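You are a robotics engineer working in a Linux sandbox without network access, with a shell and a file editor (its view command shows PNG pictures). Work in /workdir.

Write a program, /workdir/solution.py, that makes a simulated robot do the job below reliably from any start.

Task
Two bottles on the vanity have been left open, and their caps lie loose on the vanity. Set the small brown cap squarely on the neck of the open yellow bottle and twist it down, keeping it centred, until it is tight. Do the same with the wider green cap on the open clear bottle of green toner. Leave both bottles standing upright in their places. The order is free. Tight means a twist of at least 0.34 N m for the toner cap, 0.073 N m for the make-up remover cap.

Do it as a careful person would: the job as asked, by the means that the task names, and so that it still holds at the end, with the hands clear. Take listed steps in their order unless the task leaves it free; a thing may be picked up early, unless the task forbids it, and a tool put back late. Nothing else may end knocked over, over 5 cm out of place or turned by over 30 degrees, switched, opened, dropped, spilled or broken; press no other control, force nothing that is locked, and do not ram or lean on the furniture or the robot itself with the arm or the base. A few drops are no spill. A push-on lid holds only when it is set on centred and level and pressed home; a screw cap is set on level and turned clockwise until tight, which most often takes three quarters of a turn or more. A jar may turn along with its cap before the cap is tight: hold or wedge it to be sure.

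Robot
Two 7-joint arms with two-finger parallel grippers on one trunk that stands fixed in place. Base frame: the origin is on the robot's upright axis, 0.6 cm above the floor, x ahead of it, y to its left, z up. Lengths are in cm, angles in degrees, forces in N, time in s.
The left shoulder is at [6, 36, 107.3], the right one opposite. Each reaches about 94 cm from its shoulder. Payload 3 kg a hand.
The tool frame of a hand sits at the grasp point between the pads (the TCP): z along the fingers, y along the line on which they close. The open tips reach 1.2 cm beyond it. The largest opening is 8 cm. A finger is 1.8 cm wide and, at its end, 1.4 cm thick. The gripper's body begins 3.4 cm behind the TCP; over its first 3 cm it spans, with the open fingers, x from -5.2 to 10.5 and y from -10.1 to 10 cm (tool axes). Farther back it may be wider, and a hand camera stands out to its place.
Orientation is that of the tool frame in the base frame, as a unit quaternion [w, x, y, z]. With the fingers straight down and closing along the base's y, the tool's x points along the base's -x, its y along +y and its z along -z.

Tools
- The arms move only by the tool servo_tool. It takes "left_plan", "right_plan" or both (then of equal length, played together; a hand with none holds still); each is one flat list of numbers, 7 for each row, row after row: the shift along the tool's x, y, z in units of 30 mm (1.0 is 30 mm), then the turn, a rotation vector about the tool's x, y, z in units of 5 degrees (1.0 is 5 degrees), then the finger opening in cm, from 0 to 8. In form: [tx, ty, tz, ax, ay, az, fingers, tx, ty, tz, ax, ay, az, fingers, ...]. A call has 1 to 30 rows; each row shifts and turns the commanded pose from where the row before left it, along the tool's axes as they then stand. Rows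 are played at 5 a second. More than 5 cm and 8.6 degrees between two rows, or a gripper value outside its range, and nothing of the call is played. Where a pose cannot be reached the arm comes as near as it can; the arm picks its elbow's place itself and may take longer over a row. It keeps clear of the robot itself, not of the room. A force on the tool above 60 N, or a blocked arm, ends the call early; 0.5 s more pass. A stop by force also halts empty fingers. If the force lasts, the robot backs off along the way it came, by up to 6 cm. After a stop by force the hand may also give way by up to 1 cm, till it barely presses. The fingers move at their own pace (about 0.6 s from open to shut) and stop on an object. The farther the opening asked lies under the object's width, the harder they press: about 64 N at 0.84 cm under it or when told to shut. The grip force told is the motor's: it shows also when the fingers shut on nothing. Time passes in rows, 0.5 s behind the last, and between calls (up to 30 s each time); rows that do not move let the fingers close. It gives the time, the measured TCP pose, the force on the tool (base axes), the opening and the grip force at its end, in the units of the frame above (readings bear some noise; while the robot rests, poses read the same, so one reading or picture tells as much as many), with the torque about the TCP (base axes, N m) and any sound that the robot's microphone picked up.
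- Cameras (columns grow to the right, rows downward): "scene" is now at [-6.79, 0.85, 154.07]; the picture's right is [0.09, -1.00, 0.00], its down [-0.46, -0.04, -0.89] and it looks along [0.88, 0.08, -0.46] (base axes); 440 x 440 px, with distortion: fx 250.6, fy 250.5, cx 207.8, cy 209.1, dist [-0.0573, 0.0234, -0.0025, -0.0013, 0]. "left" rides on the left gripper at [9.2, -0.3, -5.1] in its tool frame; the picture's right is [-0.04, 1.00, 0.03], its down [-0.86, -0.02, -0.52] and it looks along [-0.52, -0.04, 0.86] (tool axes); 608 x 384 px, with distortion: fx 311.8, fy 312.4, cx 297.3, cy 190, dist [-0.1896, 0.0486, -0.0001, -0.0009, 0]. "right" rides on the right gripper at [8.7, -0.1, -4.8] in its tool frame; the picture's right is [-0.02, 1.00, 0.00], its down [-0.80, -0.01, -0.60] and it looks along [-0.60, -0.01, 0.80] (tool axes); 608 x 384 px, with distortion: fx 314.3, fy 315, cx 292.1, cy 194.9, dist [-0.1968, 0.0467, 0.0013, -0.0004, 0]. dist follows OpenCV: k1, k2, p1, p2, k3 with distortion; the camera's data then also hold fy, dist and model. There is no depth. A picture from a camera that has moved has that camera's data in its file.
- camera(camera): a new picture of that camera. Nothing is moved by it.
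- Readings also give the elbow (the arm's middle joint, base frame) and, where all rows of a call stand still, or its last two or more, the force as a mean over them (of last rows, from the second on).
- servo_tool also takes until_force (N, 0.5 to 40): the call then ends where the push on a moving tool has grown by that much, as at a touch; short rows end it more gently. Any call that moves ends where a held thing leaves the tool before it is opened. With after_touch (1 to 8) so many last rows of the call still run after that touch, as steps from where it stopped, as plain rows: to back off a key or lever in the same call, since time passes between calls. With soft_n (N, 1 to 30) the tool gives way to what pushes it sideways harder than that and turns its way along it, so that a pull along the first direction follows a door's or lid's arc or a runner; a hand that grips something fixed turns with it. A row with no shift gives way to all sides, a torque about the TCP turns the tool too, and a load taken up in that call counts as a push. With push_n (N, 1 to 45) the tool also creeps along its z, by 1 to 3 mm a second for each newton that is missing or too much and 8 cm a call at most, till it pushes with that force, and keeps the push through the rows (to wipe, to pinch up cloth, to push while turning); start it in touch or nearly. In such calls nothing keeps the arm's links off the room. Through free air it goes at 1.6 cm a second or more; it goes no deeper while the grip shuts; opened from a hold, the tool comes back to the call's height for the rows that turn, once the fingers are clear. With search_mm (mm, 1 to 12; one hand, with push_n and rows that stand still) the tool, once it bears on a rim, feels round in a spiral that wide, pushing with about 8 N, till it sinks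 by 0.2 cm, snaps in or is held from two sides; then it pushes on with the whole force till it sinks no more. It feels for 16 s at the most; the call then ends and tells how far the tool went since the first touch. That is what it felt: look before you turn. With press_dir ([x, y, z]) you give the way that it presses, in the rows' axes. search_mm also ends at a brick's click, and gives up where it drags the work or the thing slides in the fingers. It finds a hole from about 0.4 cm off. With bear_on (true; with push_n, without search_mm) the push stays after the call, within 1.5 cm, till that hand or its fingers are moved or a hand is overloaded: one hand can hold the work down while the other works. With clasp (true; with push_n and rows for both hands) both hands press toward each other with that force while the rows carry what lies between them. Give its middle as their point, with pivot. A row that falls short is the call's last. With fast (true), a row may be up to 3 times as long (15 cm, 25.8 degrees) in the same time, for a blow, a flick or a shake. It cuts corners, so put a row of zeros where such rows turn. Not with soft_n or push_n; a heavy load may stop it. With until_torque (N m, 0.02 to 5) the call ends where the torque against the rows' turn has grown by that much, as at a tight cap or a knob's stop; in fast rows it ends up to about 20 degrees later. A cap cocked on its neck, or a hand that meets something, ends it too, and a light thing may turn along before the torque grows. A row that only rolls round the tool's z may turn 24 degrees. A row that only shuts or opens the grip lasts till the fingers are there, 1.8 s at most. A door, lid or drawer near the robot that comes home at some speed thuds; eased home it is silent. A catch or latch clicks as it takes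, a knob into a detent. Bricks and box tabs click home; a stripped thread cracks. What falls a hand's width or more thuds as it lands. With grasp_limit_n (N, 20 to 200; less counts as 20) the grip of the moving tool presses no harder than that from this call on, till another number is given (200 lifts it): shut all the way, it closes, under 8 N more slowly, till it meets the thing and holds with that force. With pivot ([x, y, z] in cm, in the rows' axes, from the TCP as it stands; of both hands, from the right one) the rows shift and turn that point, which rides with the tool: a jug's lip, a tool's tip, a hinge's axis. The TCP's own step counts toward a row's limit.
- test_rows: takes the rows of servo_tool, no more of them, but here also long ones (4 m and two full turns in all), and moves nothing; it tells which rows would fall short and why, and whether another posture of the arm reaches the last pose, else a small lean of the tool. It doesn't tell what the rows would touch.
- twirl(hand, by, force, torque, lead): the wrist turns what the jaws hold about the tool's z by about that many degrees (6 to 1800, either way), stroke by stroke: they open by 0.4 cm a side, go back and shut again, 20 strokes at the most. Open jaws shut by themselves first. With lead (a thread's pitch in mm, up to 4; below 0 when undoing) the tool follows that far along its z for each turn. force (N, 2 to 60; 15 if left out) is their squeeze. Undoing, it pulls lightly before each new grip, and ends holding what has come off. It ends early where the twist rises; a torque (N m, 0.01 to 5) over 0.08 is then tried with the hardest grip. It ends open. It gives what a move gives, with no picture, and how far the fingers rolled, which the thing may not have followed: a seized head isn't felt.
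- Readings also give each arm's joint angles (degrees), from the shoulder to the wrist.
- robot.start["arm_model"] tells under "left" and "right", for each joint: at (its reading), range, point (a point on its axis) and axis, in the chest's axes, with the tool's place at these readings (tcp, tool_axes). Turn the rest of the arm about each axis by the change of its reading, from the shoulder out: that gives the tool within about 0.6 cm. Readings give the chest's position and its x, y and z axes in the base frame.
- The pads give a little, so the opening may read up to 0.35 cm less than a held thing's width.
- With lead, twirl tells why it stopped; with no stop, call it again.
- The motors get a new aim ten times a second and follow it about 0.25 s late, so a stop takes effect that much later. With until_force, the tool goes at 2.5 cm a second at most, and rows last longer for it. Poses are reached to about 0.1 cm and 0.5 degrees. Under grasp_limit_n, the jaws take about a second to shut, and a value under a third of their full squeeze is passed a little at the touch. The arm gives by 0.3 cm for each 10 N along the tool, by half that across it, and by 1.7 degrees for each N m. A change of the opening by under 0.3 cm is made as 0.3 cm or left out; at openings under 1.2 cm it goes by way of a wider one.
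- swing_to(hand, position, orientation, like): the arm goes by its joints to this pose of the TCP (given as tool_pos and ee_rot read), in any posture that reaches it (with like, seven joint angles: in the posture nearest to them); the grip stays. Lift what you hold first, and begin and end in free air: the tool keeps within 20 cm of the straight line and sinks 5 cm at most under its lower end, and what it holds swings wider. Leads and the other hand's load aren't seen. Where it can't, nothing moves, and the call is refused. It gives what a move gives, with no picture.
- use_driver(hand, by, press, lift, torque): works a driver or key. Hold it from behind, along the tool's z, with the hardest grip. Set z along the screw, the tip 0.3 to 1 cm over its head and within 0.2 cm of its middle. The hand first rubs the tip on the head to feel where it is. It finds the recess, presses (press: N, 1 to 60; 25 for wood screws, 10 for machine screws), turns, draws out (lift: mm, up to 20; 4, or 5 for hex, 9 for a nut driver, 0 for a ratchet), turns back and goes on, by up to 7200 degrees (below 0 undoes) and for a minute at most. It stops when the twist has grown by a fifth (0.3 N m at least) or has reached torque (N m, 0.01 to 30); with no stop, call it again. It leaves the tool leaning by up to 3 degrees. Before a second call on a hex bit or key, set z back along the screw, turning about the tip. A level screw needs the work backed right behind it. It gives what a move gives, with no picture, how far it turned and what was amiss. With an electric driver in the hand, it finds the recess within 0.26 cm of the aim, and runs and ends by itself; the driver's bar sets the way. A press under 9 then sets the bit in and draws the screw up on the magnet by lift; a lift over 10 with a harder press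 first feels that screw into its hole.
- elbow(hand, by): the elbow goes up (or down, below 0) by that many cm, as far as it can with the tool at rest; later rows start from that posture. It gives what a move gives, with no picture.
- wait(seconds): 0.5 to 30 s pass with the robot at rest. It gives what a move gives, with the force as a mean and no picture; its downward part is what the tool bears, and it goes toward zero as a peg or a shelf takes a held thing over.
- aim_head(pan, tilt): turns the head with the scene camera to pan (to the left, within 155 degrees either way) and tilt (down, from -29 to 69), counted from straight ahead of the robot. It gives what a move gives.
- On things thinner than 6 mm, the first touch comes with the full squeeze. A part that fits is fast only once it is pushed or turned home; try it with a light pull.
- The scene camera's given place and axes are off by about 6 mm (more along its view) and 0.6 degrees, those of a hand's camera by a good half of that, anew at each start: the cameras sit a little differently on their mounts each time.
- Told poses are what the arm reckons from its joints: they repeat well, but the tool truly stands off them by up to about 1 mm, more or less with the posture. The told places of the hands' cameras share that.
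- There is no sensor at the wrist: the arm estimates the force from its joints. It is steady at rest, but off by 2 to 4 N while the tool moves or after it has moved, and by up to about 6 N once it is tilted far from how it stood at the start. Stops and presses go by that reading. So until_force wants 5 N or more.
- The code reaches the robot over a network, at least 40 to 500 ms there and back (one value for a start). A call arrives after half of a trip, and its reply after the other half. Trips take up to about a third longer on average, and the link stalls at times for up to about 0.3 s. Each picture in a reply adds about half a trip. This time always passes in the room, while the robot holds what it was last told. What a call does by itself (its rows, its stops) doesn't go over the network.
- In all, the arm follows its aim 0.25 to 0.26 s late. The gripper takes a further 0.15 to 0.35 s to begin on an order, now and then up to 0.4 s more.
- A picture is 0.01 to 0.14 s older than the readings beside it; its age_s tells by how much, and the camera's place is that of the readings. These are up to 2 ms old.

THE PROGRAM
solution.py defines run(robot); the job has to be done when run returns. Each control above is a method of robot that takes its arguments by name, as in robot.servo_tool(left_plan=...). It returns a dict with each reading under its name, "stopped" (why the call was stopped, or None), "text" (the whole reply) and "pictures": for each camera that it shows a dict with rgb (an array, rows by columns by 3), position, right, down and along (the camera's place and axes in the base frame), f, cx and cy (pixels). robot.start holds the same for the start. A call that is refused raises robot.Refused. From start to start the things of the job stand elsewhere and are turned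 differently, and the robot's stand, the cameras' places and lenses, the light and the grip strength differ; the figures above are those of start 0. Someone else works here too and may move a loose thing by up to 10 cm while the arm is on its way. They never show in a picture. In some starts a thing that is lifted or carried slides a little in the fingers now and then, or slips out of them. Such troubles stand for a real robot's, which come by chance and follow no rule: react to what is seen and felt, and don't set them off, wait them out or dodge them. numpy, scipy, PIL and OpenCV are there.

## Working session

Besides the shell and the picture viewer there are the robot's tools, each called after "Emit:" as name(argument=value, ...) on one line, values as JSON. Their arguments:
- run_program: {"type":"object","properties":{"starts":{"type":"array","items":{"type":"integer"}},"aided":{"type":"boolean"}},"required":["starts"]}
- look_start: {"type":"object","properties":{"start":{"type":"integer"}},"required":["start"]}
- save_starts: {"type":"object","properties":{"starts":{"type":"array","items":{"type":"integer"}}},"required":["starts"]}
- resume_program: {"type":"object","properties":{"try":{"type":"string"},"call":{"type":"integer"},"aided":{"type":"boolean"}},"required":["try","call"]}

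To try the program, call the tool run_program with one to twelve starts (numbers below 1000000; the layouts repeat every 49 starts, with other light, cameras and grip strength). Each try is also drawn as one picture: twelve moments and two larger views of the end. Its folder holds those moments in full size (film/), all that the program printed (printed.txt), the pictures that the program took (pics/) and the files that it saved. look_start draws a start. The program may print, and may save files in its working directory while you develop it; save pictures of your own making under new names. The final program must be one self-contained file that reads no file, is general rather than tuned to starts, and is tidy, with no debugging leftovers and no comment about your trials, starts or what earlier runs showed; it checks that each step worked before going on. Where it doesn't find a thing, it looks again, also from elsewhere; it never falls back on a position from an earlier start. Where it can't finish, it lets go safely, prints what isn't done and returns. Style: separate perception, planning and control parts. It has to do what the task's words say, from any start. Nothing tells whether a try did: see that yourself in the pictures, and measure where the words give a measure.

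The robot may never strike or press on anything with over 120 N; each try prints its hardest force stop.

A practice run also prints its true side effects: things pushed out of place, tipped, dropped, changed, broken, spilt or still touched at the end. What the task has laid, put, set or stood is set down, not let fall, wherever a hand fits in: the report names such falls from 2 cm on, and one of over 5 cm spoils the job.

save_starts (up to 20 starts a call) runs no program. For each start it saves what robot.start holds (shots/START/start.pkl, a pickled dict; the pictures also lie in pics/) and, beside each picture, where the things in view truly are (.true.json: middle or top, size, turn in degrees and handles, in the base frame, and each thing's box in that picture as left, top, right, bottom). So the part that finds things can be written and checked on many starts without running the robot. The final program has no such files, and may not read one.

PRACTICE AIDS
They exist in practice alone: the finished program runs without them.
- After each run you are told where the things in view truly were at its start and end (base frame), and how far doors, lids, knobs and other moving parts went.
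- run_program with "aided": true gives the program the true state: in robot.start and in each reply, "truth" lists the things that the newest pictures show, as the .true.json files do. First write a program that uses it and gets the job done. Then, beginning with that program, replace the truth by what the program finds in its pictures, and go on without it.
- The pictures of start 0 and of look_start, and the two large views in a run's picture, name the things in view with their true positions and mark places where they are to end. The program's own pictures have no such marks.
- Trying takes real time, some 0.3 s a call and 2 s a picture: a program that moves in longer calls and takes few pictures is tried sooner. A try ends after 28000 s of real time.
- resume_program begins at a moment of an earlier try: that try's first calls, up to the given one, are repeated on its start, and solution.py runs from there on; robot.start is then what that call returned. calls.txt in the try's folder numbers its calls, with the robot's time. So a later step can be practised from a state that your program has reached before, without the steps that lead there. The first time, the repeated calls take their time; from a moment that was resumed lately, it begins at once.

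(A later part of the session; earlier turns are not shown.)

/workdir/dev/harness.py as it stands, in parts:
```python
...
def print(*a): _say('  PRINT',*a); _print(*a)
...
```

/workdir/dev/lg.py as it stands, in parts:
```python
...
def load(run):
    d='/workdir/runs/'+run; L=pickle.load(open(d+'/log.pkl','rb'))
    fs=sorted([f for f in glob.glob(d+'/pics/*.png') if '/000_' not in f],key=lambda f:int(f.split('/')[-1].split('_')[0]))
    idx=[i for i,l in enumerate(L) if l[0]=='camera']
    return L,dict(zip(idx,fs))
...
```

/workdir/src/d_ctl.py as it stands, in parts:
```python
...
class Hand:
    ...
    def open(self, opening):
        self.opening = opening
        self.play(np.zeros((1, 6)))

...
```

Emit:
run_program(starts=[62,84,72,77,79,53,3,16,20,24,29,31], aided=true)

```text
start 62: the program ran to its end; ended at 647 s after 432 calls; force stops 0; side effects: none; picture: runs/015_start62/film.png
truly, at the start (base frame, cm): make-up remover bottle middle [75.5, 3.2, 93.0], turned 138.0 degrees; toner bottle middle [62.4, 3.2, 93.8], turned 95.0 degrees; emery board middle [87.3, -1.6, 115.1], turned 90.0 degrees; lip gloss middle [92.5, -1.5, 117.8], turned -93.0 degrees; mascara middle [91.8, -1.2, 108.6], turned -3.0 degrees; blush compact lid middle [89.2, -3.6, 105.5], turned to -0.0 degrees (shut 0.0, open 125.0); blush compact middle [89.3, -3.6, 104.7], turned -97.0 degrees; lip gloss middle [89.4, -5.9, 117.8], turned -93.0 degrees; blush compact lid middle [89.2, -3.6, 103.9], turned to -0.0 degrees (shut 0.0, open 125.0); eye pencil middle [94.9, -0.4, 120.5], turned -93.0 degrees; mascara middle [91.7, -3.4, 108.6], turned -3.0 degrees; blush compact middle [89.3, -3.6, 103.0], turned -93.0 degrees; lip pencil middle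 [94.8, -1.9, 118.8], turned -93.0 degrees; eye cream tube middle [88.6, -8.5, 117.2], turned -105.0 degrees; organiser wide upper drawer middle [92.3, -4.5, 108.6], slid to 0.02 (shut 0.0, open 10.5); lip gloss middle [91.6, -5.5, 108.6], turned -3.0 degrees
truly, at the end (base frame, cm): make-up remover bottle middle [75.6, 3.2, 93.0], turned 134.0 degrees; toner bottle middle [62.4, 3.3, 93.8], turned 99.0 degrees; toner cap middle [62.4, 3.3, 101.0], turned 42.0 degrees; make-up remover cap middle [75.6, 3.2, 100.4], turned 57.0 degrees; tail comb middle [71.1, -19.3, 85.6], turned 176.0 degrees
truly, parts that move: blush compact lid turns from 0 (shut) to 125 (open) degrees: -0 at the start, -0 to -0 on the way, -0 at the end; blush compact lid turns from 0 (shut) to 125 (open) degrees: -0 at the start, -0 to -0 on the way, -0 at the end; organiser wide upper drawer slides from 0 (shut) to 105 (open) mm: 0.2 at the start, 0.2 to 0.2 on the way, 0.2 at the end; tweezers arm turns from 0 (shut) to 5 (open) degrees: -0 at the start, -0 to -0 on the way, -0 at the end; tweezers arm turns from 0 (shut) to 5 (open) degrees: -0 at the start, -0 to -0 on the way, -0 at the end; tweezers arm turns from 0 (shut) to 5 (open) degrees: -0 at the start, -0 to -0 on the way, -0 at the end; blush compact lid turns from 0 (shut) to 125 (open) degrees: -0 at the start, -0 to -0 on the way, -0 at the end; right sink stopper slides from 0 (shut) to 14 (open) mm: 14 at the start, 14 to 14 on the way, 14 at the end
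close bottle: the green cap did not sink over the neck
Both caps are tight and both bottles are back.

start 84: the program ran to its end; ended at 641 s after 471 calls; force stops 0; side effects: tweezers was pushed out of place; picture: runs/015_start84/film.png
truly, at the start (base frame, cm): make-up remover bottle middle [79.6, -1.0, 93.0], turned 36.0 degrees; toner bottle middle [69.9, -1.2, 93.8], turned 50.0 degrees; emery board middle [90.6, -6.8, 115.4], turned 86.0 degrees; make-up remover cap middle [60.9, -20.0, 86.6], turned -97.0 degrees; toner cap middle [55.7, -10.2, 86.7], turned -98.0 degrees; lip gloss middle [92.5, -11.2, 118.2], turned -94.0 degrees; lip gloss middle [95.7, -7.0, 118.2], turned -96.0 degrees; eye cream tube middle [91.7, -13.6, 117.6], turned -107.0 degrees; eye pencil middle [98.2, -6.1, 120.2], turned -96.0 degrees; setting mist cap middle [96.2, -10.6, 125.0], turned -121.0 degrees; eye pencil middle [67.5, -15.8, 85.9], turned -15.0 degrees; blush compact lid middle [92.2, -8.9, 105.4], turned to -0.0 degrees (shut 0.0, open 125.0); setting mist bottle middle [96.2, -10.6, 118.8], turned -121.0 degrees; mascara middle [94.6, -8.9, 109.0], turned -7.0 degrees; blush compact middle [92.2, -8.9, 104.6], turned -100.0 degrees; tweezers arm middle [65.7, -11.1, 85.9], turned to -0.0 degrees (shut 0.0, open 5.0)
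truly, at the end (base frame, cm): make-up remover bottle middle [79.5, -1.0, 93.0], turned 43.0 degrees; toner bottle middle [70.0, -1.0, 93.8], turned 41.0 degrees; toner cap middle [70.0, -1.0, 101.1], turned 26.0 degrees; tail comb middle [72.4, -23.9, 85.6], turned 173.0 degrees
truly, parts that move: blush compact lid turns from 0 (shut) to 125 (open) degrees: -0 at the start, -0 to -0 on the way, -0 at the end; tweezers arm turns from 0 (shut) to 5 (open) degrees: -0 at the start, -0 to -0 on the way, -0 at the end; tweezers arm turns from 0 (shut) to 5 (open) degrees: -0 at the start, -0 to -0 on the way, -0 at the end; tweezers arm turns from 0 (shut) to 5 (open) degrees: -0 at the start, -0 to -0 on the way, -0 at the end; blush compact lid turns from 0 (shut) to 125 (open) degrees: -0 at the start, -0 to -0 on the way, -0 at the end; blush compact lid turns from 0 (shut) to 125 (open) degrees: -0 at the start, -0 to -0 on the way, -0 at the end; organiser wide upper drawer slides from 0 (shut) to 106 (open) mm: 1.1 at the start, 1.1 to 1.1 on the way, 1.1 at the end; eyeshadow quad lid turns from 0 (shut) to 125 (open) degrees: -0 at the start, -0 to -0 on the way, -0 at the end
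Both caps are tight and both bottles are back.

start 72: the program ran to its end; ended at 573 s after 361 calls; force stops 0; side effects: none; picture: runs/015_start72/film.png
truly, at the start (base frame, cm): make-up remover bottle middle [89.7, 3.6, 94.4], turned -98.0 degrees; toner bottle middle [75.8, 8.0, 95.2], turned 164.0 degrees; make-up remover cap middle [68.6, -12.8, 88.0], turned -92.0 degrees; toner cap middle [63.2, -3.8, 88.1], turned -89.0 degrees; eye pencil middle [75.5, -7.9, 87.3], turned -10.0 degrees; tweezers arm middle [73.4, -3.7, 87.3], turned to -0.0 degrees (shut 0.0, open 5.0); tweezers middle [73.2, -3.2, 87.3], turned -156.0 degrees; lipstick cap middle [97.4, -12.2, 120.2], turned -122.0 degrees; mascara middle [97.9, -14.3, 121.0], turned -92.0 degrees; tweezers arm middle [74.4, -0.4, 87.3], turned to -0.0 degrees (shut 0.0, open 5.0); lipstick cap middle [97.9, -10.2, 120.2], turned -122.0 degrees; tweezers middle [74.3, 0.0, 87.3], turned -158.0 degrees; lipstick cap middle [97.7, -8.0, 120.2], turned -122.0 degrees; powder brush middle [82.0, -11.0, 88.3], turned 4.0 degrees; tail comb middle [80.8, -15.2, 87.0], turned 177.0 degrees; eye cream tube middle [97.9, -4.1, 120.0], turned -104.0 degrees
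truly, at the end (base frame, cm): make-up remover bottle middle [89.8, 3.6, 94.4], turned -99.0 degrees; toner bottle middle [75.8, 8.3, 95.2], turned 161.0 degrees; toner cap middle [75.8, 8.3, 102.5], turned 45.0 degrees; tail comb middle [80.8, -15.2, 87.0], turned 177.0 degrees
truly, parts that move: tweezers arm turns from 0 (shut) to 5 (open) degrees: -0 at the start, -0 to -0 on the way, -0 at the end; tweezers arm turns from 0 (shut) to 5 (open) degrees: -0 at the start, -0 to -0 on the way, -0 at the end; blush compact lid turns from 0 (shut) to 125 (open) degrees: -0 at the start, -0 to -0 on the way, -0 at the end; organiser small upper drawer slides from 0 (shut) to 109 (open) mm: 0 at the start, 0 to 0 on the way, 0 at the end; blush compact lid turns from 0 (shut) to 125 (open) degrees: -0 at the start, -0 to -0 on the way, -0 at the end; blush compact lid turns from 0 (shut) to 125 (open) degrees: -0 at the start, -0 to -0 on the way, -0 at the end; organiser wide upper drawer slides from 0 (shut) to 109 (open) mm: 0 at the start, 0 to 0 on the way, -0 at the end; eyeshadow quad lid turns from 0 (shut) to 125 (open) degrees: -0 at the start, -0 to -0 on the way, -0 at the end
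Both caps are tight and both bottles are back.

start 77: the program ran to its end; ended at 575 s after 409 calls; force stops 0; side effects: none; picture: runs/015_start77/film.png
truly, at the start (base frame, cm): make-up remover bottle middle [78.1, 22.4, 93.3], turned -126.0 degrees; toner bottle middle [66.5, 21.4, 94.1], turned 146.0 degrees; make-up remover cap middle [65.6, -1.0, 86.9], turned -84.0 degrees; toner cap middle [58.8, 7.8, 86.9], turned -79.0 degrees; eye pencil middle [71.1, 4.5, 86.1], turned -2.0 degrees; tweezers arm middle [68.3, 8.7, 86.1], turned to -0.0 degrees (shut 0.0, open 5.0); tweezers middle [68.0, 9.1, 86.1], turned -148.0 degrees; tweezers arm middle [68.9, 12.2, 86.1], turned to -0.0 degrees (shut 0.0, open 5.0); tweezers middle [68.6, 12.6, 86.1], turned -150.0 degrees; emery board middle [91.8, 18.1, 115.3], turned 98.0 degrees; powder brush middle [78.3, 2.3, 87.1], turned 12.0 degrees; tail comb middle [77.7, -2.4, 85.8], turned -175.0 degrees; lipstick cap middle [94.8, 3.7, 118.1], turned -114.0 degrees; lipstick middle [94.8, 3.7, 116.4], turned -114.0 degrees; mascara middle [95.6, 1.7, 118.9], turned -84.0 degrees; lipstick cap middle [95.0, 5.8, 118.1], turned -114.0 degrees
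truly, at the end (base frame, cm): make-up remover bottle middle [77.9, 22.5, 93.3], turned -119.0 degrees; toner bottle middle [66.5, 21.4, 94.1], turned 159.0 degrees; toner cap middle [66.5, 21.4, 101.3], turned 73.0 degrees; make-up remover cap middle [77.9, 22.5, 100.7], turned 65.0 degrees; emery board middle [91.8, 18.1, 115.3], turned 98.0 degrees; tweezers middle [68.6, 12.6, 86.1], turned -150.0 degrees; tweezers arm middle [68.9, 12.2, 86.1], turned to -0.0 degrees (shut 0.0, open 5.0); tweezers middle [68.0, 9.1, 86.1], turned -148.0 degrees; tweezers arm middle [68.3, 8.7, 86.1], turned to -0.0 degrees (shut 0.0, open 5.0); blush compact lid middle [93.7, 16.7, 105.8], turned to -0.0 degrees (shut 0.0, open 125.0); lip gloss middle [94.4, 14.4, 118.2], turned -84.0 degrees; mascara middle [95.8, 19.6, 108.9], turned 6.0 degrees; blush compact middle [93.7, 16.7, 105.0], turned -88.0 degrees; lip gloss middle [96.7, 18.9, 118.2], turned -84.0 degrees; blush compact lid middle [93.7, 16.7, 104.2], turned to -0.0 degrees (shut 0.0, open 125.0); blush compact middle [93.7, 16.7, 103.3], turned -84.0 degrees
truly, parts that move: tweezers arm turns from 0 (shut) to 5 (open) degrees: -0 at the start, -0 to -0 on the way, -0 at the end; tweezers arm turns from 0 (shut) to 5 (open) degrees: -0 at the start, -0 to -0 on the way, -0 at the end; tweezers arm turns from 0 (shut) to 5 (open) degrees: -0 at the start, -0 to -0 on the way, -0 at the end; blush compact lid turns from 0 (shut) to 125 (open) degrees: -0 at the start, -0 to -0 on the way, -0 at the end; blush compact lid turns from 0 (shut) to 125 (open) degrees: -0 at the start, -0 to -0 on the way, -0 at the end; right sink stopper slides from 0 (shut) to 14 (open) mm: 14 at the start, 14 to 14 on the way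, 14 at the end; organiser wide upper drawer slides from 0 (shut) to 105 (open) mm: 0 at the start, 0 to 0 on the way, 0 at the end; powder compact lid turns from 0 (shut) to 125 (open) degrees: -0 at the start, -0 to -0 on the way, -0 at the end
Both caps are tight and both bottles are back.

start 79: the program ran to its end; ended at 618 s after 399 calls; force stops 0; side effects: none; picture: runs/015_start79/film.png
truly, at the start (base frame, cm): make-up remover bottle middle [87.6, 15.2, 93.9], turned 103.0 degrees; toner bottle middle [76.4, 15.5, 94.7], turned 23.0 degrees; make-up remover cap middle [69.6, -5.2, 87.5], turned -87.0 degrees; toner cap middle [62.1, 4.2, 87.6], turned -83.0 degrees; eye pencil middle [75.7, 0.9, 86.7], turned -5.0 degrees; tweezers arm middle [73.2, 5.1, 86.8], turned to -0.0 degrees (shut 0.0, open 5.0); tweezers middle [73.0, 5.5, 86.8], turned -151.0 degrees; tweezers arm middle [73.9, 8.6, 86.8], turned to -0.0 degrees (shut 0.0, open 5.0); tweezers middle [73.7, 9.0, 86.8], turned -153.0 degrees; powder brush middle [82.3, -1.6, 87.8], turned 9.0 degrees; tail comb middle [81.5, -6.1, 86.5], turned -178.0 degrees; lipstick cap middle [97.5, -1.5, 118.9], turned -117.0 degrees; mascara middle [98.2, -3.5, 119.7], turned -87.0 degrees; lipstick cap middle [97.9, 0.7, 118.9], turned -117.0 degrees; lipstick cap middle [97.5, 2.8, 118.9], turned -117.0 degrees; false lashes box middle [97.6, 0.6, 105.5], turned -87.0 degrees
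truly, at the end (base frame, cm): make-up remover bottle middle [87.7, 15.0, 93.9], turned 103.0 degrees; toner bottle middle [76.3, 15.4, 94.7], turned 23.0 degrees; toner cap middle [76.3, 15.4, 102.0], turned 63.0 degrees; make-up remover cap middle [87.7, 15.0, 101.4], turned 50.0 degrees; tail comb middle [81.5, -6.1, 86.5], turned -178.0 degrees; mascara middle [98.2, -3.5, 119.7], turned -87.0 degrees; tweezers middle [73.7, 9.0, 86.8], turned -153.0 degrees; tweezers arm middle [73.9, 8.6, 86.8], turned to -0.0 degrees (shut 0.0, open 5.0); lipstick cap middle [97.5, -1.5, 118.9], turned -117.0 degrees
truly, parts that move: tweezers arm turns from 0 (shut) to 5 (open) degrees: -0 at the start, -0 to -0 on the way, -0 at the end; tweezers arm turns from 0 (shut) to 5 (open) degrees: -0 at the start, -0 to -0 on the way, -0 at the end; tweezers arm turns from 0 (shut) to 5 (open) degrees: -0 at the start, -0 to -0 on the way, -0 at the end; blush compact lid turns from 0 (shut) to 125 (open) degrees: -0 at the start, -0 to -0 on the way, -0 at the end; organiser small upper drawer slides from 0 (shut) to 106 (open) mm: 0 at the start, 0 to 0 on the way, 0 at the end; blush compact lid turns from 0 (shut) to 125 (open) degrees: -0 at the start, -0 to -0 on the way, -0 at the end; blush compact lid turns from 0 (shut) to 125 (open) degrees: -0 at the start, -0 to -0 on the way, -0 at the end; organiser wide upper drawer slides from 0 (shut) to 106 (open) mm: 0 at the start, 0 to 0 on the way, 0 at the end
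Both caps are tight and both bottles are back.

start 53: the program ran to its end; ended at 729 s after 463 calls; force stops 0; side effects: none; picture: runs/015_start53/film.png
truly, at the start (base frame, cm): make-up remover bottle middle [82.1, 8.2, 93.9], turned 172.0 degrees; toner bottle middle [74.3, 10.9, 94.7], turned 123.0 degrees; make-up remover cap middle [69.1, -9.0, 87.5], turned -88.0 degrees; mascara middle [98.8, -8.8, 119.4], turned -88.0 degrees; lipstick cap middle [98.2, -6.7, 118.6], turned -118.0 degrees; lipstick cap middle [98.6, -4.6, 118.6], turned -118.0 degrees; lipstick cap middle [98.2, -2.4, 118.6], turned -118.0 degrees; toner cap middle [62.5, 1.8, 87.5], turned -90.0 degrees; eye pencil middle [75.3, -3.9, 86.7], turned -6.0 degrees; eye cream tube middle [98.1, 1.7, 118.1], turned -100.0 degrees; lash serum bottle middle [102.2, -6.6, 119.3], turned -118.0 degrees; lash serum cap middle [102.2, -6.6, 125.6], turned -118.0 degrees; tweezers arm middle [72.8, 0.4, 86.7], turned to -0.0 degrees (shut 0.0, open 5.0); lip gloss middle [101.2, -7.9, 109.5], turned 2.0 degrees; false lashes box middle [98.4, -4.5, 105.1], turned -88.0 degrees; tweezers middle [72.5, 0.8, 86.7], turned -152.0 degrees
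truly, at the end (base frame, cm): make-up remover bottle middle [82.2, 8.2, 93.9], turned 171.0 degrees; toner bottle middle [74.2, 10.8, 94.7], turned 130.0 degrees; toner cap middle [74.2, 10.8, 101.9], turned 42.0 degrees; make-up remover cap middle [82.2, 8.2, 101.3], turned 60.0 degrees; tail comb middle [81.2, -11.1, 86.5], turned -179.0 degrees; eye pencil middle [75.3, -3.9, 86.7], turned -6.0 degrees
truly, parts that move: tweezers arm turns from 0 (shut) to 5 (open) degrees: -0 at the start, -0 to -0 on the way, -0 at the end; tweezers arm turns from 0 (shut) to 5 (open) degrees: -0 at the start, -0 to -0 on the way, -0 at the end; tweezers arm turns from 0 (shut) to 5 (open) degrees: -0 at the start, -0 to -0 on the way, -0 at the end; blush compact lid turns from 0 (shut) to 125 (open) degrees: -0 at the start, -0 to -0 on the way, -0 at the end; blush compact lid turns from 0 (shut) to 125 (open) degrees: -0 at the start, -0 to -0 on the way, -0 at the end; organiser wide upper drawer slides from 0 (shut) to 105 (open) mm: 0 at the start, 0 to 0 on the way, 0 at the end; blush compact lid turns from 0 (shut) to 125 (open) degrees: -0 at the start, -0 to -0 on the way, -0 at the end; eyeshadow quad lid turns from 0 (shut) to 125 (open) degrees: -0 at the start, -0 to -0 on the way, -0 at the end
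Both caps are tight and both bottles are back.

start 3: the program ran to its end; ended at 708 s after 475 calls; force stops 0; side effects: none; picture: runs/015_start3/film.png
truly, at the start (base frame, cm): make-up remover bottle middle [84.9, 11.8, 92.9], turned -136.0 degrees; toner bottle middle [74.2, 13.6, 93.7], turned -16.0 degrees; mascara middle [93.2, -8.5, 119.5], turned -89.0 degrees; lipstick cap middle [92.6, -6.3, 118.7], turned -120.0 degrees; lipstick middle [92.6, -6.3, 117.0], turned -120.0 degrees; lipstick cap middle [93.1, -4.1, 118.7], turned -120.0 degrees; lipstick middle [93.1, -4.1, 117.0], turned -120.0 degrees; lipstick cap middle [92.9, -1.8, 118.7], turned -120.0 degrees; lipstick middle [92.9, -1.8, 117.0], turned -120.0 degrees; lip gloss middle [95.6, -7.8, 109.4], turned 0.0 degrees; lash serum bottle middle [96.7, -6.4, 119.4], turned -120.0 degrees; false lashes box middle [92.8, -4.2, 104.7], turned -90.0 degrees; mascara middle [95.6, -5.6, 109.4], turned 0.0 degrees; eye cream tube middle [93.0, 2.2, 118.4], turned -102.0 degrees; lash serum cap middle [96.7, -6.4, 125.7], turned -120.0 degrees; lip gloss middle [95.5, -3.3, 109.4], turned 0.0 degrees
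truly, at the end (base frame, cm): make-up remover bottle middle [84.9, 11.9, 92.9], turned -136.0 degrees; toner bottle middle [74.2, 13.5, 93.7], turned -20.0 degrees; toner cap middle [74.2, 13.5, 100.9], turned 54.0 degrees; make-up remover cap middle [84.9, 11.9, 100.3], turned 56.0 degrees; emery board middle [91.1, 8.9, 116.0], turned 92.0 degrees; tail comb middle [76.5, -10.0, 85.4], turned 179.0 degrees; mascara middle [93.2, -8.5, 119.5], turned -89.0 degrees
truly, parts that move: tweezers arm turns from 0 (shut) to 5 (open) degrees: -0 at the start, -0 to -0 on the way, -0 at the end; tweezers arm turns from 0 (shut) to 5 (open) degrees: -0 at the start, -0 to -0 on the way, -0 at the end; tweezers arm turns from 0 (shut) to 5 (open) degrees: -0 at the start, -0 to -0 on the way, -0 at the end; blush compact lid turns from 0 (shut) to 125 (open) degrees: -0 at the start, -0 to -0 on the way, -0 at the end; organiser small upper drawer slides from 0 (shut) to 109 (open) mm: 0.5 at the start, 0.5 to 0.5 on the way, 0.5 at the end; organiser wide upper drawer slides from 0 (shut) to 109 (open) mm: 0.5 at the start, 0.5 to 0.5 on the way, 0.5 at the end; eyeshadow quad lid turns from 0 (shut) to 125 (open) degrees: -0 at the start, -0 to -0 on the way, -0 at the end; powder compact lid turns from 0 (shut) to 125 (open) degrees: -0 at the start, -0 to -0 on the way, -0 at the end
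Both caps are tight and both bottles are back.

start 16: the program ran to its end; ended at 641 s after 399 calls; force stops 0; side effects: none; picture: runs/015_start16/film.png
truly, at the start (base frame, cm): make-up remover bottle middle [76.8, 11.9, 94.7], turned 119.0 degrees; toner bottle middle [68.4, 14.6, 95.5], turned -130.0 degrees; lipstick cap middle [90.0, -4.6, 118.8], turned -120.0 degrees; lipstick cap middle [90.5, -2.4, 118.8], turned -120.0 degrees; lipstick cap middle [90.2, -0.2, 118.8], turned -120.0 degrees; eye cream tube middle [90.2, 3.7, 118.3], turned -102.0 degrees; lip gloss middle [92.9, -5.9, 109.8], turned 0.0 degrees; foundation box middle [94.3, -0.8, 120.8], turned -98.0 degrees; mascara middle [92.9, -3.6, 109.8], turned 0.0 degrees; false lashes box middle [90.3, -2.2, 105.7], turned -90.0 degrees; lip gloss middle [90.7, 6.4, 118.9], turned -90.0 degrees; lip gloss middle [92.9, -1.6, 109.8], turned 1.0 degrees; make-up remover cap middle [60.9, -6.1, 88.3], turned -90.0 degrees; organiser small upper drawer middle [93.6, -2.6, 109.8], slid to 0.03 (shut 0.0, open 10.2); mascara middle [92.8, 0.6, 109.8], turned 1.0 degrees; emery board middle [88.4, 10.4, 116.1], turned 91.0 degrees
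truly, at the end (base frame, cm): make-up remover bottle middle [77.0, 11.8, 94.7], turned 118.0 degrees; toner bottle middle [68.3, 14.5, 95.5], turned -136.0 degrees; toner cap middle [68.3, 14.5, 102.8], turned 43.0 degrees; make-up remover cap middle [77.0, 11.8, 102.2], turned 57.0 degrees; emery board middle [88.4, 10.4, 116.1], turned 91.0 degrees; tweezers middle [65.7, 6.9, 87.6], turned -156.0 degrees; tweezers arm middle [65.9, 6.5, 87.6], turned to -0.0 degrees (shut 0.0, open 5.0); tweezers middle [64.7, 3.7, 87.6], turned -154.0 degrees; tweezers arm middle [64.9, 3.2, 87.6], turned to -0.0 degrees (shut 0.0, open 5.0); lip gloss middle [93.5, 10.8, 118.9], turned -90.0 degrees; mascara middle [92.8, 11.0, 109.8], turned 0.0 degrees
truly, parts that move: organiser small upper drawer slides from 0 (shut) to 102 (open) mm: 0.3 at the start, 0.3 to 0.3 on the way, 0.3 at the end; tweezers arm turns from 0 (shut) to 5 (open) degrees: -0 at the start, -0 to -0 on the way, -0 at the end; tweezers arm turns from 0 (shut) to 5 (open) degrees: -0 at the start, -0 to -0 on the way, -0 at the end; tweezers arm turns from 0 (shut) to 5 (open) degrees: -0 at the start, -0 to -0 on the way, -0 at the end; blush compact lid turns from 0 (shut) to 125 (open) degrees: -0 at the start, -0 to -0 on the way, -0 at the end; blush compact lid turns from 0 (shut) to 125 (open) degrees: -0 at the start, -0 to -0 on the way, -0 at the end; organiser wide upper drawer slides from 0 (shut) to 102 (open) mm: 0.4 at the start, 0.4 to 0.4 on the way, 0.4 at the end; blush compact lid turns from 0 (shut) to 125 (open) degrees: -0 at the start, -0 to -0 on the way, -0 at the end
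Both caps are tight and both bottles are back.

start 20: the program ran to its end; ended at 556 s after 395 calls; force stops 0; side effects: none; picture: runs/015_start20/film.png
truly, at the start (base frame, cm): make-up remover bottle middle [77.9, 7.0, 93.9], turned -64.0 degrees; toner bottle middle [66.3, 11.0, 94.7], turned -88.0 degrees; lipstick cap middle [87.5, -12.0, 119.6], turned -125.0 degrees; mascara middle [87.9, -14.2, 120.4], turned -95.0 degrees; lipstick middle [87.5, -12.0, 117.9], turned -125.0 degrees; lipstick cap middle [88.2, -9.9, 119.6], turned -125.0 degrees; lipstick cap middle [88.1, -7.7, 119.6], turned -125.0 degrees; lipstick middle [88.2, -9.9, 117.9], turned -125.0 degrees; lipstick middle [88.1, -7.7, 117.9], turned -125.0 degrees; make-up remover cap middle [58.4, -10.7, 87.5], turned -95.0 degrees; eye cream tube middle [88.5, -3.7, 119.2], turned -107.0 degrees; lash serum bottle middle [91.6, -12.5, 120.3], turned -125.0 degrees; lip mask box middle [91.7, -14.6, 118.6], turned -95.0 degrees; lip gloss middle [90.3, -13.9, 110.4], turned -5.0 degrees; lip gloss middle [89.4, -1.2, 119.7], turned -95.0 degrees; foundation box middle [92.2, -8.6, 121.6], turned -103.0 degrees
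truly, at the end (base frame, cm): make-up remover bottle middle [78.0, 7.0, 93.9], turned -64.0 degrees; toner bottle middle [66.4, 10.8, 94.7], turned -88.0 degrees; toner cap middle [66.4, 10.8, 101.9], turned 58.0 degrees; make-up remover cap middle [78.0, 7.0, 101.3], turned 53.0 degrees; emery board middle [87.4, 3.1, 116.9], turned 87.0 degrees
truly, parts that move: tweezers arm turns from 0 (shut) to 5 (open) degrees: -0 at the start, -0 to -0 on the way, -0 at the end; tweezers arm turns from 0 (shut) to 5 (open) degrees: -0 at the start, -0 to -0 on the way, -0 at the end; tweezers arm turns from 0 (shut) to 5 (open) degrees: -0 at the start, -0 to -0 on the way, -0 at the end; organiser small upper drawer slides from 0 (shut) to 109 (open) mm: 0.1 at the start, 0.1 to 0.1 on the way, 0.1 at the end; blush compact lid turns from 0 (shut) to 125 (open) degrees: -0 at the start, -0 to -0 on the way, -0 at the end; blush compact lid turns from 0 (shut) to 125 (open) degrees: -0 at the start, -0 to -0 on the way, -0 at the end; organiser wide upper drawer slides from 0 (shut) to 109 (open) mm: 0.1 at the start, 0.1 to 0.1 on the way, 0.1 at the end; blush compact lid turns from 0 (shut) to 125 (open) degrees: -0 at the start, -0 to -0 on the way, -0 at the end
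Both caps are tight and both bottles are back.

start 24: the program ran to its end; ended at 752 s after 425 calls; force stops 0; side effects: none; picture: runs/015_start24/film.png
truly, at the start (base frame, cm): make-up remover bottle middle [82.4, 0.9, 94.8], turned -113.0 degrees; toner bottle middle [68.7, 5.0, 95.6], turned -96.0 degrees; mascara middle [92.3, -18.5, 120.0], turned -96.0 degrees; lipstick cap middle [91.9, -16.3, 119.2], turned -126.0 degrees; lipstick middle [91.9, -16.3, 117.5], turned -126.0 degrees; lipstick cap middle [92.6, -14.2, 119.2], turned -126.0 degrees; lipstick middle [92.6, -14.2, 117.5], turned -126.0 degrees; lipstick cap middle [92.6, -11.9, 119.2], turned -126.0 degrees; lash serum cap middle [96.1, -16.8, 126.2], turned -126.0 degrees; lipstick middle [92.6, -11.9, 117.5], turned -126.0 degrees; lip mask box middle [96.2, -19.0, 117.8], turned -96.0 degrees; lash serum bottle middle [96.1, -16.8, 119.9], turned -126.0 degrees; eye cream tube middle [93.0, -7.7, 118.8], turned -108.0 degrees; foundation box middle [96.8, -12.9, 121.3], turned -104.0 degrees; lip gloss middle [94.9, -17.5, 110.1], turned -5.0 degrees; mascara middle [95.1, -15.3, 110.2], turned -6.0 degrees
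truly, at the end (base frame, cm): make-up remover bottle middle [82.4, 0.8, 94.8], turned -113.0 degrees; toner bottle middle [68.6, 5.2, 95.6], turned -105.0 degrees; toner cap middle [68.6, 5.2, 102.9], turned 30.0 degrees; tail comb middle [74.4, -18.0, 87.4], turned 173.0 degrees
truly, parts that move: tweezers arm turns from 0 (shut) to 5 (open) degrees: -0 at the start, -0 to -0 on the way, -0 at the end; tweezers arm turns from 0 (shut) to 5 (open) degrees: -0 at the start, -0 to -0 on the way, -0 at the end; tweezers arm turns from 0 (shut) to 5 (open) degrees: -0 at the start, -0 to -0 on the way, -0 at the end; blush compact lid turns from 0 (shut) to 125 (open) degrees: -0 at the start, -0 to -0 on the way, -0 at the end; blush compact lid turns from 0 (shut) to 125 (open) degrees: -0 at the start, -0 to -0 on the way, -0 at the end; blush compact lid turns from 0 (shut) to 125 (open) degrees: -0 at the start, -0 to -0 on the way, -0 at the end; eyeshadow quad lid turns from 0 (shut) to 125 (open) degrees: -0 at the start, -0 to -0 on the way, -0 at the end; right sink stopper slides from 0 (shut) to 14 (open) mm: 14 at the start, 14 to 14 on the way, 14 at the end
Both caps are tight and both bottles are back.

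start 29: the program ran to its end; ended at 799 s after 457 calls; force stops 0; side effects: none; picture: runs/015_start29/film.png
truly, at the start (base frame, cm): make-up remover bottle middle [75.6, 5.0, 94.8], turned -63.0 degrees; toner bottle middle [64.8, 6.7, 95.6], turned -90.0 degrees; mascara middle [90.5, -14.1, 120.3], turned -90.0 degrees; lipstick cap middle [90.0, -12.0, 119.5], turned -120.0 degrees; lipstick middle [90.0, -12.0, 117.8], turned -120.0 degrees; lipstick cap middle [90.4, -9.9, 119.5], turned -120.0 degrees; lipstick middle [90.4, -9.9, 117.8], turned -120.0 degrees; lipstick cap middle [90.2, -7.8, 119.5], turned -120.0 degrees; lipstick middle [90.2, -7.8, 117.8], turned -120.0 degrees; eye cream tube middle [90.2, -3.8, 119.0], turned -102.0 degrees; lip mask box middle [94.2, -14.2, 118.2], turned -90.0 degrees; lash serum bottle middle [93.9, -12.1, 120.2], turned -120.0 degrees; lash serum cap middle [93.9, -12.1, 126.6], turned -120.0 degrees; lip gloss middle [92.8, -13.5, 110.4], turned 0.0 degrees; mascara middle [92.8, -11.3, 110.4], turned 0.0 degrees; false lashes box middle [90.2, -10.0, 105.9], turned -90.0 degrees
truly, at the end (base frame, cm): make-up remover bottle middle [75.6, 5.0, 94.8], turned -64.0 degrees; toner bottle middle [64.6, 6.7, 95.6], turned -80.0 degrees; toner cap middle [64.6, 6.7, 102.8], turned 53.0 degrees; make-up remover cap middle [75.6, 5.0, 102.2], turned 58.0 degrees
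truly, parts that move: tweezers arm turns from 0 (shut) to 5 (open) degrees: -0 at the start, -0 to -0 on the way, -0 at the end; tweezers arm turns from 0 (shut) to 5 (open) degrees: -0 at the start, -0 to -0 on the way, -0 at the end; blush compact lid turns from 0 (shut) to 125 (open) degrees: -0 at the start, -0 to -0 on the way, -0 at the end; organiser wide upper drawer slides from 0 (shut) to 105 (open) mm: 0.2 at the start, 0.2 to 0.2 on the way, 0.2 at the end; eyeshadow quad lid turns from 0 (shut) to 125 (open) degrees: -0 at the start, -0 to -0 on the way, -0 at the end; tweezers arm turns from 0 (shut) to 5 (open) degrees: -0 at the start, -0 to -0 on the way, -0 at the end; blush compact lid turns from 0 (shut) to 125 (open) degrees: -0 at the start, -0 to -0 on the way, -0 at the end; blush compact lid turns from 0 (shut) to 125 (open) degrees: -0 at the start, -0 to -0 on the way, -0 at the end
Both caps are tight and both bottles are back.

start 31: the program ran to its end; ended at 526 s after 366 calls; force stops 0; side effects: none; picture: runs/015_start31/film.png
truly, at the start (base frame, cm): make-up remover bottle middle [81.1, 7.1, 93.3], turned -113.0 degrees; toner bottle middle [64.7, 8.8, 94.1], turned -91.0 degrees; mascara middle [89.9, -12.4, 119.6], turned -92.0 degrees; lipstick cap middle [89.3, -10.3, 118.8], turned -121.0 degrees; lipstick middle [89.3, -10.3, 117.1], turned -121.0 degrees; lipstick cap middle [89.9, -8.3, 118.8], turned -121.0 degrees; lipstick middle [89.9, -8.3, 117.1], turned -121.0 degrees; lipstick cap middle [89.6, -6.1, 118.8], turned -121.0 degrees; lipstick middle [89.6, -6.1, 117.1], turned -121.0 degrees; make-up remover cap middle [60.3, -11.1, 86.9], turned -91.0 degrees; lash serum cap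 middle [93.3, -10.5, 125.8], turned -121.0 degrees; lash serum bottle middle [93.3, -10.5, 119.5], turned -121.0 degrees; eye cream tube middle [89.7, -2.1, 118.3], turned -103.0 degrees; lip gloss middle [91.9, -12.1, 109.6], turned -1.0 degrees; emery board middle [88.2, 4.6, 116.1], turned 90.0 degrees; foundation box middle [93.7, -6.7, 120.8], turned -100.0 degrees
truly, at the end (base frame, cm): make-up remover bottle middle [81.2, 7.1, 93.3], turned -112.0 degrees; toner bottle middle [64.7, 8.8, 94.1], turned -92.0 degrees; toner cap middle [64.7, 8.8, 101.3], turned 46.0 degrees; make-up remover cap middle [81.2, 7.1, 100.7], turned 35.0 degrees; tail comb middle [72.4, -14.1, 85.9], turned 178.0 degrees; emery board middle [88.2, 4.6, 116.1], turned 90.0 degrees; mascara middle [89.9, -12.4, 119.6], turned -92.0 degrees
truly, parts that move: tweezers arm turns from 0 (shut) to 5 (open) degrees: -0 at the start, -0 to -0 on the way, -0 at the end; tweezers arm turns from 0 (shut) to 5 (open) degrees: -0 at the start, -0 to -0 on the way, -0 at the end; tweezers arm turns from 0 (shut) to 5 (open) degrees: -0 at the start, -0 to -0 on the way, -0 at the end; blush compact lid turns from 0 (shut) to 125 (open) degrees: -0 at the start, -0 to -0 on the way, -0 at the end; organiser small upper drawer slides from 0 (shut) to 108 (open) mm: 0.1 at the start, 0.1 to 0.1 on the way, 0.1 at the end; blush compact lid turns from 0 (shut) to 125 (open) degrees: -0 at the start, -0 to -0 on the way, -0 at the end; blush compact lid turns from 0 (shut) to 125 (open) degrees: -0 at the start, -0 to -0 on the way, -0 at the end; right sink stopper slides from 0 (shut) to 14 (open) mm: 14 at the start, 14 to 14 on the way, 14 at the end
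Both caps are tight and both bottles are back.
```

```bash
cd /workdir; head -1 runs/015_start3/trace.txt; python3 dev/sum.py 015; n=$(grep -n PRINT runs/015_start62/trace.txt | head -1 | cut -d: -f1); sed -n "$((n-12)),$((n+12))p" runs/015_start62/trace.txt | cut -c1-150
```

```text
FS /workdir/runs/015_start3 True
015_start3 ['475', '708.3'] shift g e0.10 s0.78 t e0.28 s0.66 y e0.11 s0.64 b e0.09 s0.66 rim -0.0/0.08 0.02/0.08 0.07/0.09 0.02/0.08 roll [277.0, 277.0]
       203 slide 1.4
       397 slide 0.7
       400 slide 0.6
       403 slide 0.7
015_start16 ['399', '640.5']  t e0.11 s0.70 g e0.05 s0.94 y e0.13 s0.62 b e0.04 s0.88 rim 2.07/0.06 2.02/0.07 -0.1/0.05 -0.08/0.05 roll [302.0, 282.0]
       115 176.0 close_bottle/seat_cap g 3.87 {'push_n': 8, 'search_mm': 4} {'the right tool went since the 
015_start20 ['395', '555.9'] shift g e0.17 s0.89 t e0.27 s0.27 y e0.13 s0.67 b e0.08 s0.86 rim -0.03/0.04 -0.08/0.05 -0.08/0.03 -0.0/0.08 roll [272.0, 272.0]
015_start24 ['425', '751.5']  t e0.16 s0.31 g e0.10 s0.95 y e0.13 s0.55 b e0.05 s0.83 rim -0.08/0.04 0.07/0.04 -0.1/0.06 -0.0/0.05 roll [272.0, 277.0]
015_start29 ['457', '799.2'] shift g e0.10 s0.95 t e0.27 s0.56 y e0.13 s0.64 b e0.06 s0.94 rim -0.05/0.08 -0.03/0.09 -0.08/0.02 0.02/0.09 roll [277.0, 262.0]
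       62 slide 1.3
       205 slide 1.4
015_start31 ['366', '525.6']  t e0.16 s0.42 g e0.06 s0.91 y e0.12 s0.59 b e0.03 s0.72 rim 0.07/0.05 0.02/0.05 0.05/0.04 0.02/0.04 roll [271.0, 271.0]
       112 144.1 close_bottle/seat_cap g 3.96 {'push_n': 8, 'search_mm': 4} {'the right tool went since the 
015_start53 ['463', '729.0'] shift g e0.06 s0.89 t e0.38 s0.61 y e0.16 s0.66 b e0.09 s0.58 rim 0.02/0.05 0.05/0.10 0.02/0.05 0.02/0.06 roll [272.0, 277.0]
       452 slide 0.5
015_start62 ['432', '646.6']  t e0.31 s0.73 g e0.19 s0.88 y e0.30 s0.72 b e0.16 s0.80 rim 0.72/0.69 1.02/0.54 0.02/0.09 0.17/0.12 -0.03/0.09 -0.0/0.11 roll [282.0, 262.0]
       105 156.3 close_bottle/seat_cap g 3.84 {'push_n': 8, 'search_mm': 4} {'the right tool went since the 
015_start72 ['361', '572.8']  t e0.12 s0.73 g e0.07 s0.81 y e0.06 s0.69 b e0.10 s0.67 rim -0.0/0.06 -0.0/0.09 0.07/0.02 0.1/0.02 roll [271.0, 278.0]
015_start77 ['409', '575.2'] shift g e0.07 s0.73 t e0.22 s0.69 y e0.09 s0.55 b e0.04 s0.83 rim 0.5/0.05 0.45/0.09 0.07/0.02 0.05/0.09 roll [272.0, 272.0]
       131 170.7 close_bottle/seat_cap g 3.93 {'push_n': 8, 'search_mm': 4} {'the right tool went since the 
015_start79 ['399', '618.3'] shift g e0.12 s0.84 t e0.25 s0.83 y e0.10 s0.64 b e0.07 s0.78 rim 0.1/0.02 0.12/0.04 -0.05/0.04 -0.03/0.05 roll [271.0, 277.0]
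015_start84 ['471', '640.5']  t e0.23 s0.75 g e0.16 s0.91 y e0.23 s0.53 b e0.09 s0.84 rim -0.03/0.07 -0.08/0.05 0.05/0.09 0.12/0.09 roll [276.0, 272.0]
       109 147.2 close_bottle/seat_cap g 3.94 {'push_n': 8, 'search_mm': 4} {'the right tool went since the 
95 126.4 close_bottle/raise_cap R [53.82 -6.78 90.54] F [-1.8  0.3  0.1] g 3.86   
96 128.6 close_bottle/raise_cap R [ 62.94 -10.65  90.61] F [ 0.1 -0.1 -0.6] g 3.86   
97 131.4 close_bottle/raise_cap R [ 63.03 -10.63 106.89] F [-0.2 -1.3 -0.9] g 3.86   
98 133.4 close_bottle/raise_cap R [ 55.23   4.05 106.92] F [ 0.  -0.1  2. ] g 3.86   
99 134.2 close_bottle/raise_cap R [ 55.23   4.05 106.  ] F [ 1.2 -0.6  1. ] g 3.86   
     TRUE toner cap [54.7, 4.5, 104.0] -40.0 4
     RIM 0.72 true offset [-0.53  0.44 -1.84]
102 136.5 close_bottle/seat_cap R [ 55.22   4.06 105.64] F [-1.8  0.2 10.6] g 3.86   
104 139.1 close_bottle/seat_cap R [ 55.21   4.04 105.64] F [2.  0.1 0.6] g 3.86 {'until_force': 6}  STOP the force on the tool changed by as much as w
105 156.3 close_bottle/seat_cap R [ 54.37   3.81 105.38] F [ 4.2 -4.5  6.7] g 3.84 {'push_n': 8, 'search_mm': 4} {'the right tool went since the first
     TRUE toner cap [53.9, 4.2, 103.3] -40.0 8
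     RIM 1.02 true offset [-0.42  0.34 -1.86]
  PRINT close bottle: the green cap did not sink over the neck
109 160.2 close_bottle/put_cap_down R [ 54.22   3.96 108.04] F [ 0.  -0.1 -0.2] g 3.86   
110 162.2 close_bottle/put_cap_down R [ 53.87  -6.85 108.43] F [ 1.   1.3 -1.3] g 3.86   
111 165.2 close_bottle/put_cap_down R [53.75 -6.83 90.51] F [0.9 1.4 0.3] g 3.86   
112 166.0 put_cap_down/lower_cap R [53.91 -6.82 89.57] F [ 2.3 -0.7  1.9] g 3.86   
113 168.2 put_cap_down/lower_cap R [53.92 -6.83 88.89] F [-1.3 -1.2  1.8] g 3.86 {'until_force': 6}  STOP the force on the tool changed by as much as 
114 169.4 put_cap_down/lower_cap R [53.93 -6.83 88.89] F [-0.9 -0.6  1.8] g 3.86 {'until_force': 6}  STOP the force on the tool changed by as much as 
115 170.7 put_cap_down/lower_cap R [53.93 -6.83 88.89] F [-0.6 -0.5  1.3] g 5.36   
116 172.4 put_cap_down/lower_cap R [53.86 -6.84 94.06] F [-0.2  1.7 -1.3] g 5.36   
     TRUE toner cap [54.3, -6.3, 86.6] -84.0 0
     SEE measure green cap [54.4  -6.26 85.38] tilt 0.0 err [0.1  0.04 0.28] sup [1.]
119 176.6 close_bottle/measure_mouth R [ 53.9   -6.97 110.32] F [ 1.8 -1.4  1.3] g 5.36   
120 179.4 close_bottle/measure_mouth R [ 55.14   3.9  110.45] F [ 0.9 -0.2  0.3] g 5.36   
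```

```bash
cd /workdir; cat > dev/moved.py <<'E'
import pickle,sys,glob,numpy as np
for d in sorted(glob.glob('/workdir/runs/'+sys.argv[1]+'*')):
    L=pickle.load(open(d+'/log.pkl','rb')); seen=[]; out=[]
    for i,(k,kw,r) in enumerate(L):
        if k not in('camera','start'): continue
        for t in r.get('truth') or []:
            if 'toner' in t['name'] or 'remover' in t['name'] or t['centre'][2]>92 or 'arm' in t['name']: continue
            same=[s for s in seen if s['name']==t['name']]
            if not any(np.linalg.norm(np.subtract(s['centre'],t['centre']))<.25 and abs((s['yaw']-t['yaw']+180)%360-180)<3 for s in same):
                if any(np.linalg.norm(np.subtract(s['centre'],t['centre']))<float(sys.argv[2]) for s in same): out.append((i,t['name'],t['centre'],t['yaw'],'was',[(s['centre'],s['yaw']) for s in same][:2]))
                seen.append(t)
    print(d[-12:],*out[:6],sep='\n   ' if out else '')
E
python3 dev/moved.py 015 2.2
```

```text
Traceback (most recent call last):
  File "/workdir/dev/moved.py", line 9, in <module>
    if not any(np.linalg.norm(np.subtract(s['centre'],t['centre']))<.25 and abs((s['yaw']-t['yaw']+180)%360-180)<3 for s in same):
           ~~~^^^^^^^^^^^^^^^^^^^^^^^^^^^^^^^^^^^^^^^^^^^^^^^^^^^^^^^^^^^^^^^^^^^^^^^^^^^^^^^^^^^^^^^^^^^^^^^^^^^^^^^^^^^^^^^^^^^
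  File "/workdir/dev/moved.py", line 9, in <genexpr>
    if not any(np.linalg.norm(np.subtract(s['centre'],t['centre']))<.25 and abs((s['yaw']-t['yaw']+180)%360-180)<3 for s in same):
                                                                                 ~^^^^^^^
KeyError: 'yaw'
```

```bash
cd /workdir; sed -i "s/or 'arm' in t\['name'\]/or 'arm' in t['name'] or 'yaw' not in t/" dev/moved.py; python3 dev/moved.py 015 2.2; for s in 84 31 77 16; do echo $s; grep -B6 -A4 search_mm runs/015_start$s/trace.txt | sed 's/close_bottle\///' | cut -c1-230 | sed 's/STOP the force.*/STOP/'; done
```

```text
/015_start16
/015_start20
/015_start24
/015_start29
s/015_start3
/015_start31
/015_start53
/015_start62
/015_start72
/015_start77
/015_start79
/015_start84
   (244, 'tweezers', [67.1, -8.7, 86.0], -157.0, 'was', [([66.9, -7.4, 85.9], -163.0), ([65.5, -10.7, 85.9], -161.0)])
84
102 134.9 raise_cap R [ 57.44   1.24 105.84] F [0.1 0.9 1.4] g 3.94   
     TRUE toner cap [57.5, 1.2, 105.6] -53.0 1
     RIM -0.03 true offset [ 0.06 -0.03 -0.05]
105 137.4 seat_cap R [ 57.46   1.26 104.07] F [0.5 0.5 0.7] g 3.94   
107 140.2 seat_cap R [ 57.48   1.29 103.77] F [0.5 0.8 0.8] g 3.94 {'until_force': 6}  STOP
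108 141.6 seat_cap R [ 57.5    1.31 103.77] F [-0.2  0.6  1. ] g 3.94 {'until_force': 6}  STOP
109 147.2 seat_cap R [ 57.63   1.15 101.42] F [-0.3 -0.1  1.3] g 3.94 {'push_n': 8, 'search_mm': 4} {'the right tool went since the first touch': [0.11, -0.16, -2.35]} STOP it sank and bears again, or is held from two sides; the c
     TRUE toner cap [57.6, 1.2, 101.1] -55.0 1
     RIM -0.08 true offset [-0.03  0.04 -0.12]
112 154.6 tighten R [ 57.63   1.18 101.33] F [0.4 0.6 0.2] g 6.04 {'by': 60.0} {'fingers rolled': 60.0, 'strokes': 1} 
113 157.0 tighten R [ 57.46   1.23 101.98] F [-0.1  0.8 -0.2] g 6.04   
31
105 131.0 raise_cap R [ 55.84   8.61 106.21] F [ 0.6  0.8 -0.1] g 3.93   
     TRUE toner cap [55.9, 8.6, 105.9] -42.0 0
     RIM 0.07 true offset [ 0.05  0.   -0.09]
108 133.3 seat_cap R [ 55.77   8.58 104.53] F [ 0.5  0.8 -0.1] g 3.93   
110 136.5 seat_cap R [ 55.8    8.6  104.06] F [ 0.8 -0.3  0.1] g 3.93 {'until_force': 6}  STOP
111 137.8 seat_cap R [ 55.79   8.6  104.06] F [0.6 0.1 0. ] g 3.93 {'until_force': 6}  STOP
112 144.1 seat_cap R [ 55.78   8.55 101.76] F [ 1.1 -1.2 -0.4] g 3.96 {'push_n': 8, 'search_mm': 4} {'the right tool went since the first touch': [-0.01, -0.07, -2.28]} STOP it sank and bears again, or is held from two sides; the 
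     TRUE toner cap [55.8, 8.6, 101.4] -44.0 1
     RIM 0.02 true offset [ 0.03  0.04 -0.16]
115 151.3 tighten R [ 55.72   8.58 101.7 ] F [ 0.5 -0.1 -0.9] g 6.06 {'by': 60.0} {'fingers rolled': 60.0, 'strokes': 1} 
116 153.7 tighten R [ 55.8    8.55 102.31] F [ 0.6 -0.1 -1.2] g 6.06   
77
124 158.0 raise_cap R [ 57.89  13.65 106.09] F [1.8 0.1 1.3] g 3.93   
     TRUE toner cap [57.9, 13.7, 105.3] -25.0 0
     RIM 0.5 true offset [-0.01  0.05 -0.6 ]
127 160.3 seat_cap R [ 57.97  13.71 104.86] F [1.3 1.  1.5] g 3.93   
129 163.0 seat_cap R [ 58.01  13.68 104.55] F [1.2 0.4 2.7] g 3.93 {'until_force': 6}  STOP
130 164.4 seat_cap R [ 58.01  13.68 104.55] F [1.6 0.4 2.1] g 3.93 {'until_force': 6}  STOP
131 170.7 seat_cap R [ 58.08  13.68 102.22] F [ 1.7 -0.1  2. ] g 3.93 {'push_n': 8, 'search_mm': 4} {'the right tool went since the first touch': [0.06, -0.05, -2.35]} STOP it sank and bears again, or is held from two sides; the c
     TRUE toner cap [58.0, 13.7, 101.4] -25.0 0
     RIM 0.45 true offset [-0.08  0.03 -0.62]
134 177.9 tighten R [ 58.02  13.64 102.14] F [0.9 0.1 2. ] g 6.03 {'by': 60.0} {'fingers rolled': 60.0, 'strokes': 1} 
135 180.3 tighten R [ 58.01  13.67 102.2 ] F [0.7 0.3 1.2] g 6.03   
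16
105 145.3 seat_cap R [ 55.5   14.64 107.85] F [-1.3  0.1 -1.2] g 3.87   
107 147.4 seat_cap R [ 55.41  14.49 107.86] F [ 0.7 -0.9  0.4] g 3.87   
109 149.5 seat_cap R [ 55.47  14.5  107.84] F [ 0.1 -0.2  0.5] g 3.87   
111 152.3 seat_cap R [ 55.45  14.6  107.9 ] F [ 0.3 -1.3  1.1] g 3.87   
113 155.7 seat_cap R [ 55.48  14.62 107.43] F [-0.7 -1.4  2.4] g 3.87 {'until_force': 6}  STOP
114 157.3 seat_cap R [ 55.47  14.61 107.41] F [ 0.6 -1.2  0.8] g 3.87 {'until_force': 6}  STOP
115 176.0 seat_cap R [ 55.43  14.48 105.1 ] F [-0.9  3.1  8.1] g 3.87 {'push_n': 8, 'search_mm': 4} {'the right tool went since the first touch': [0.01, -0.14, 0.0]} 
     TRUE toner cap [55.5, 14.5, 102.8] -48.0 0
     RIM 2.02 true offset [ 0.07  0.02 -2.1 ]
118 183.8 tighten R [ 55.53  14.29 104.53] F [ 0.6 -1.1  1.1] g 5.88 {'by': 60.0} {'fingers rolled': 60.0, 'strokes': 1} 
119 186.3 tighten R [ 55.41  14.51 103.61] F [-0.8 -2.   0.3] g 5.88   
```

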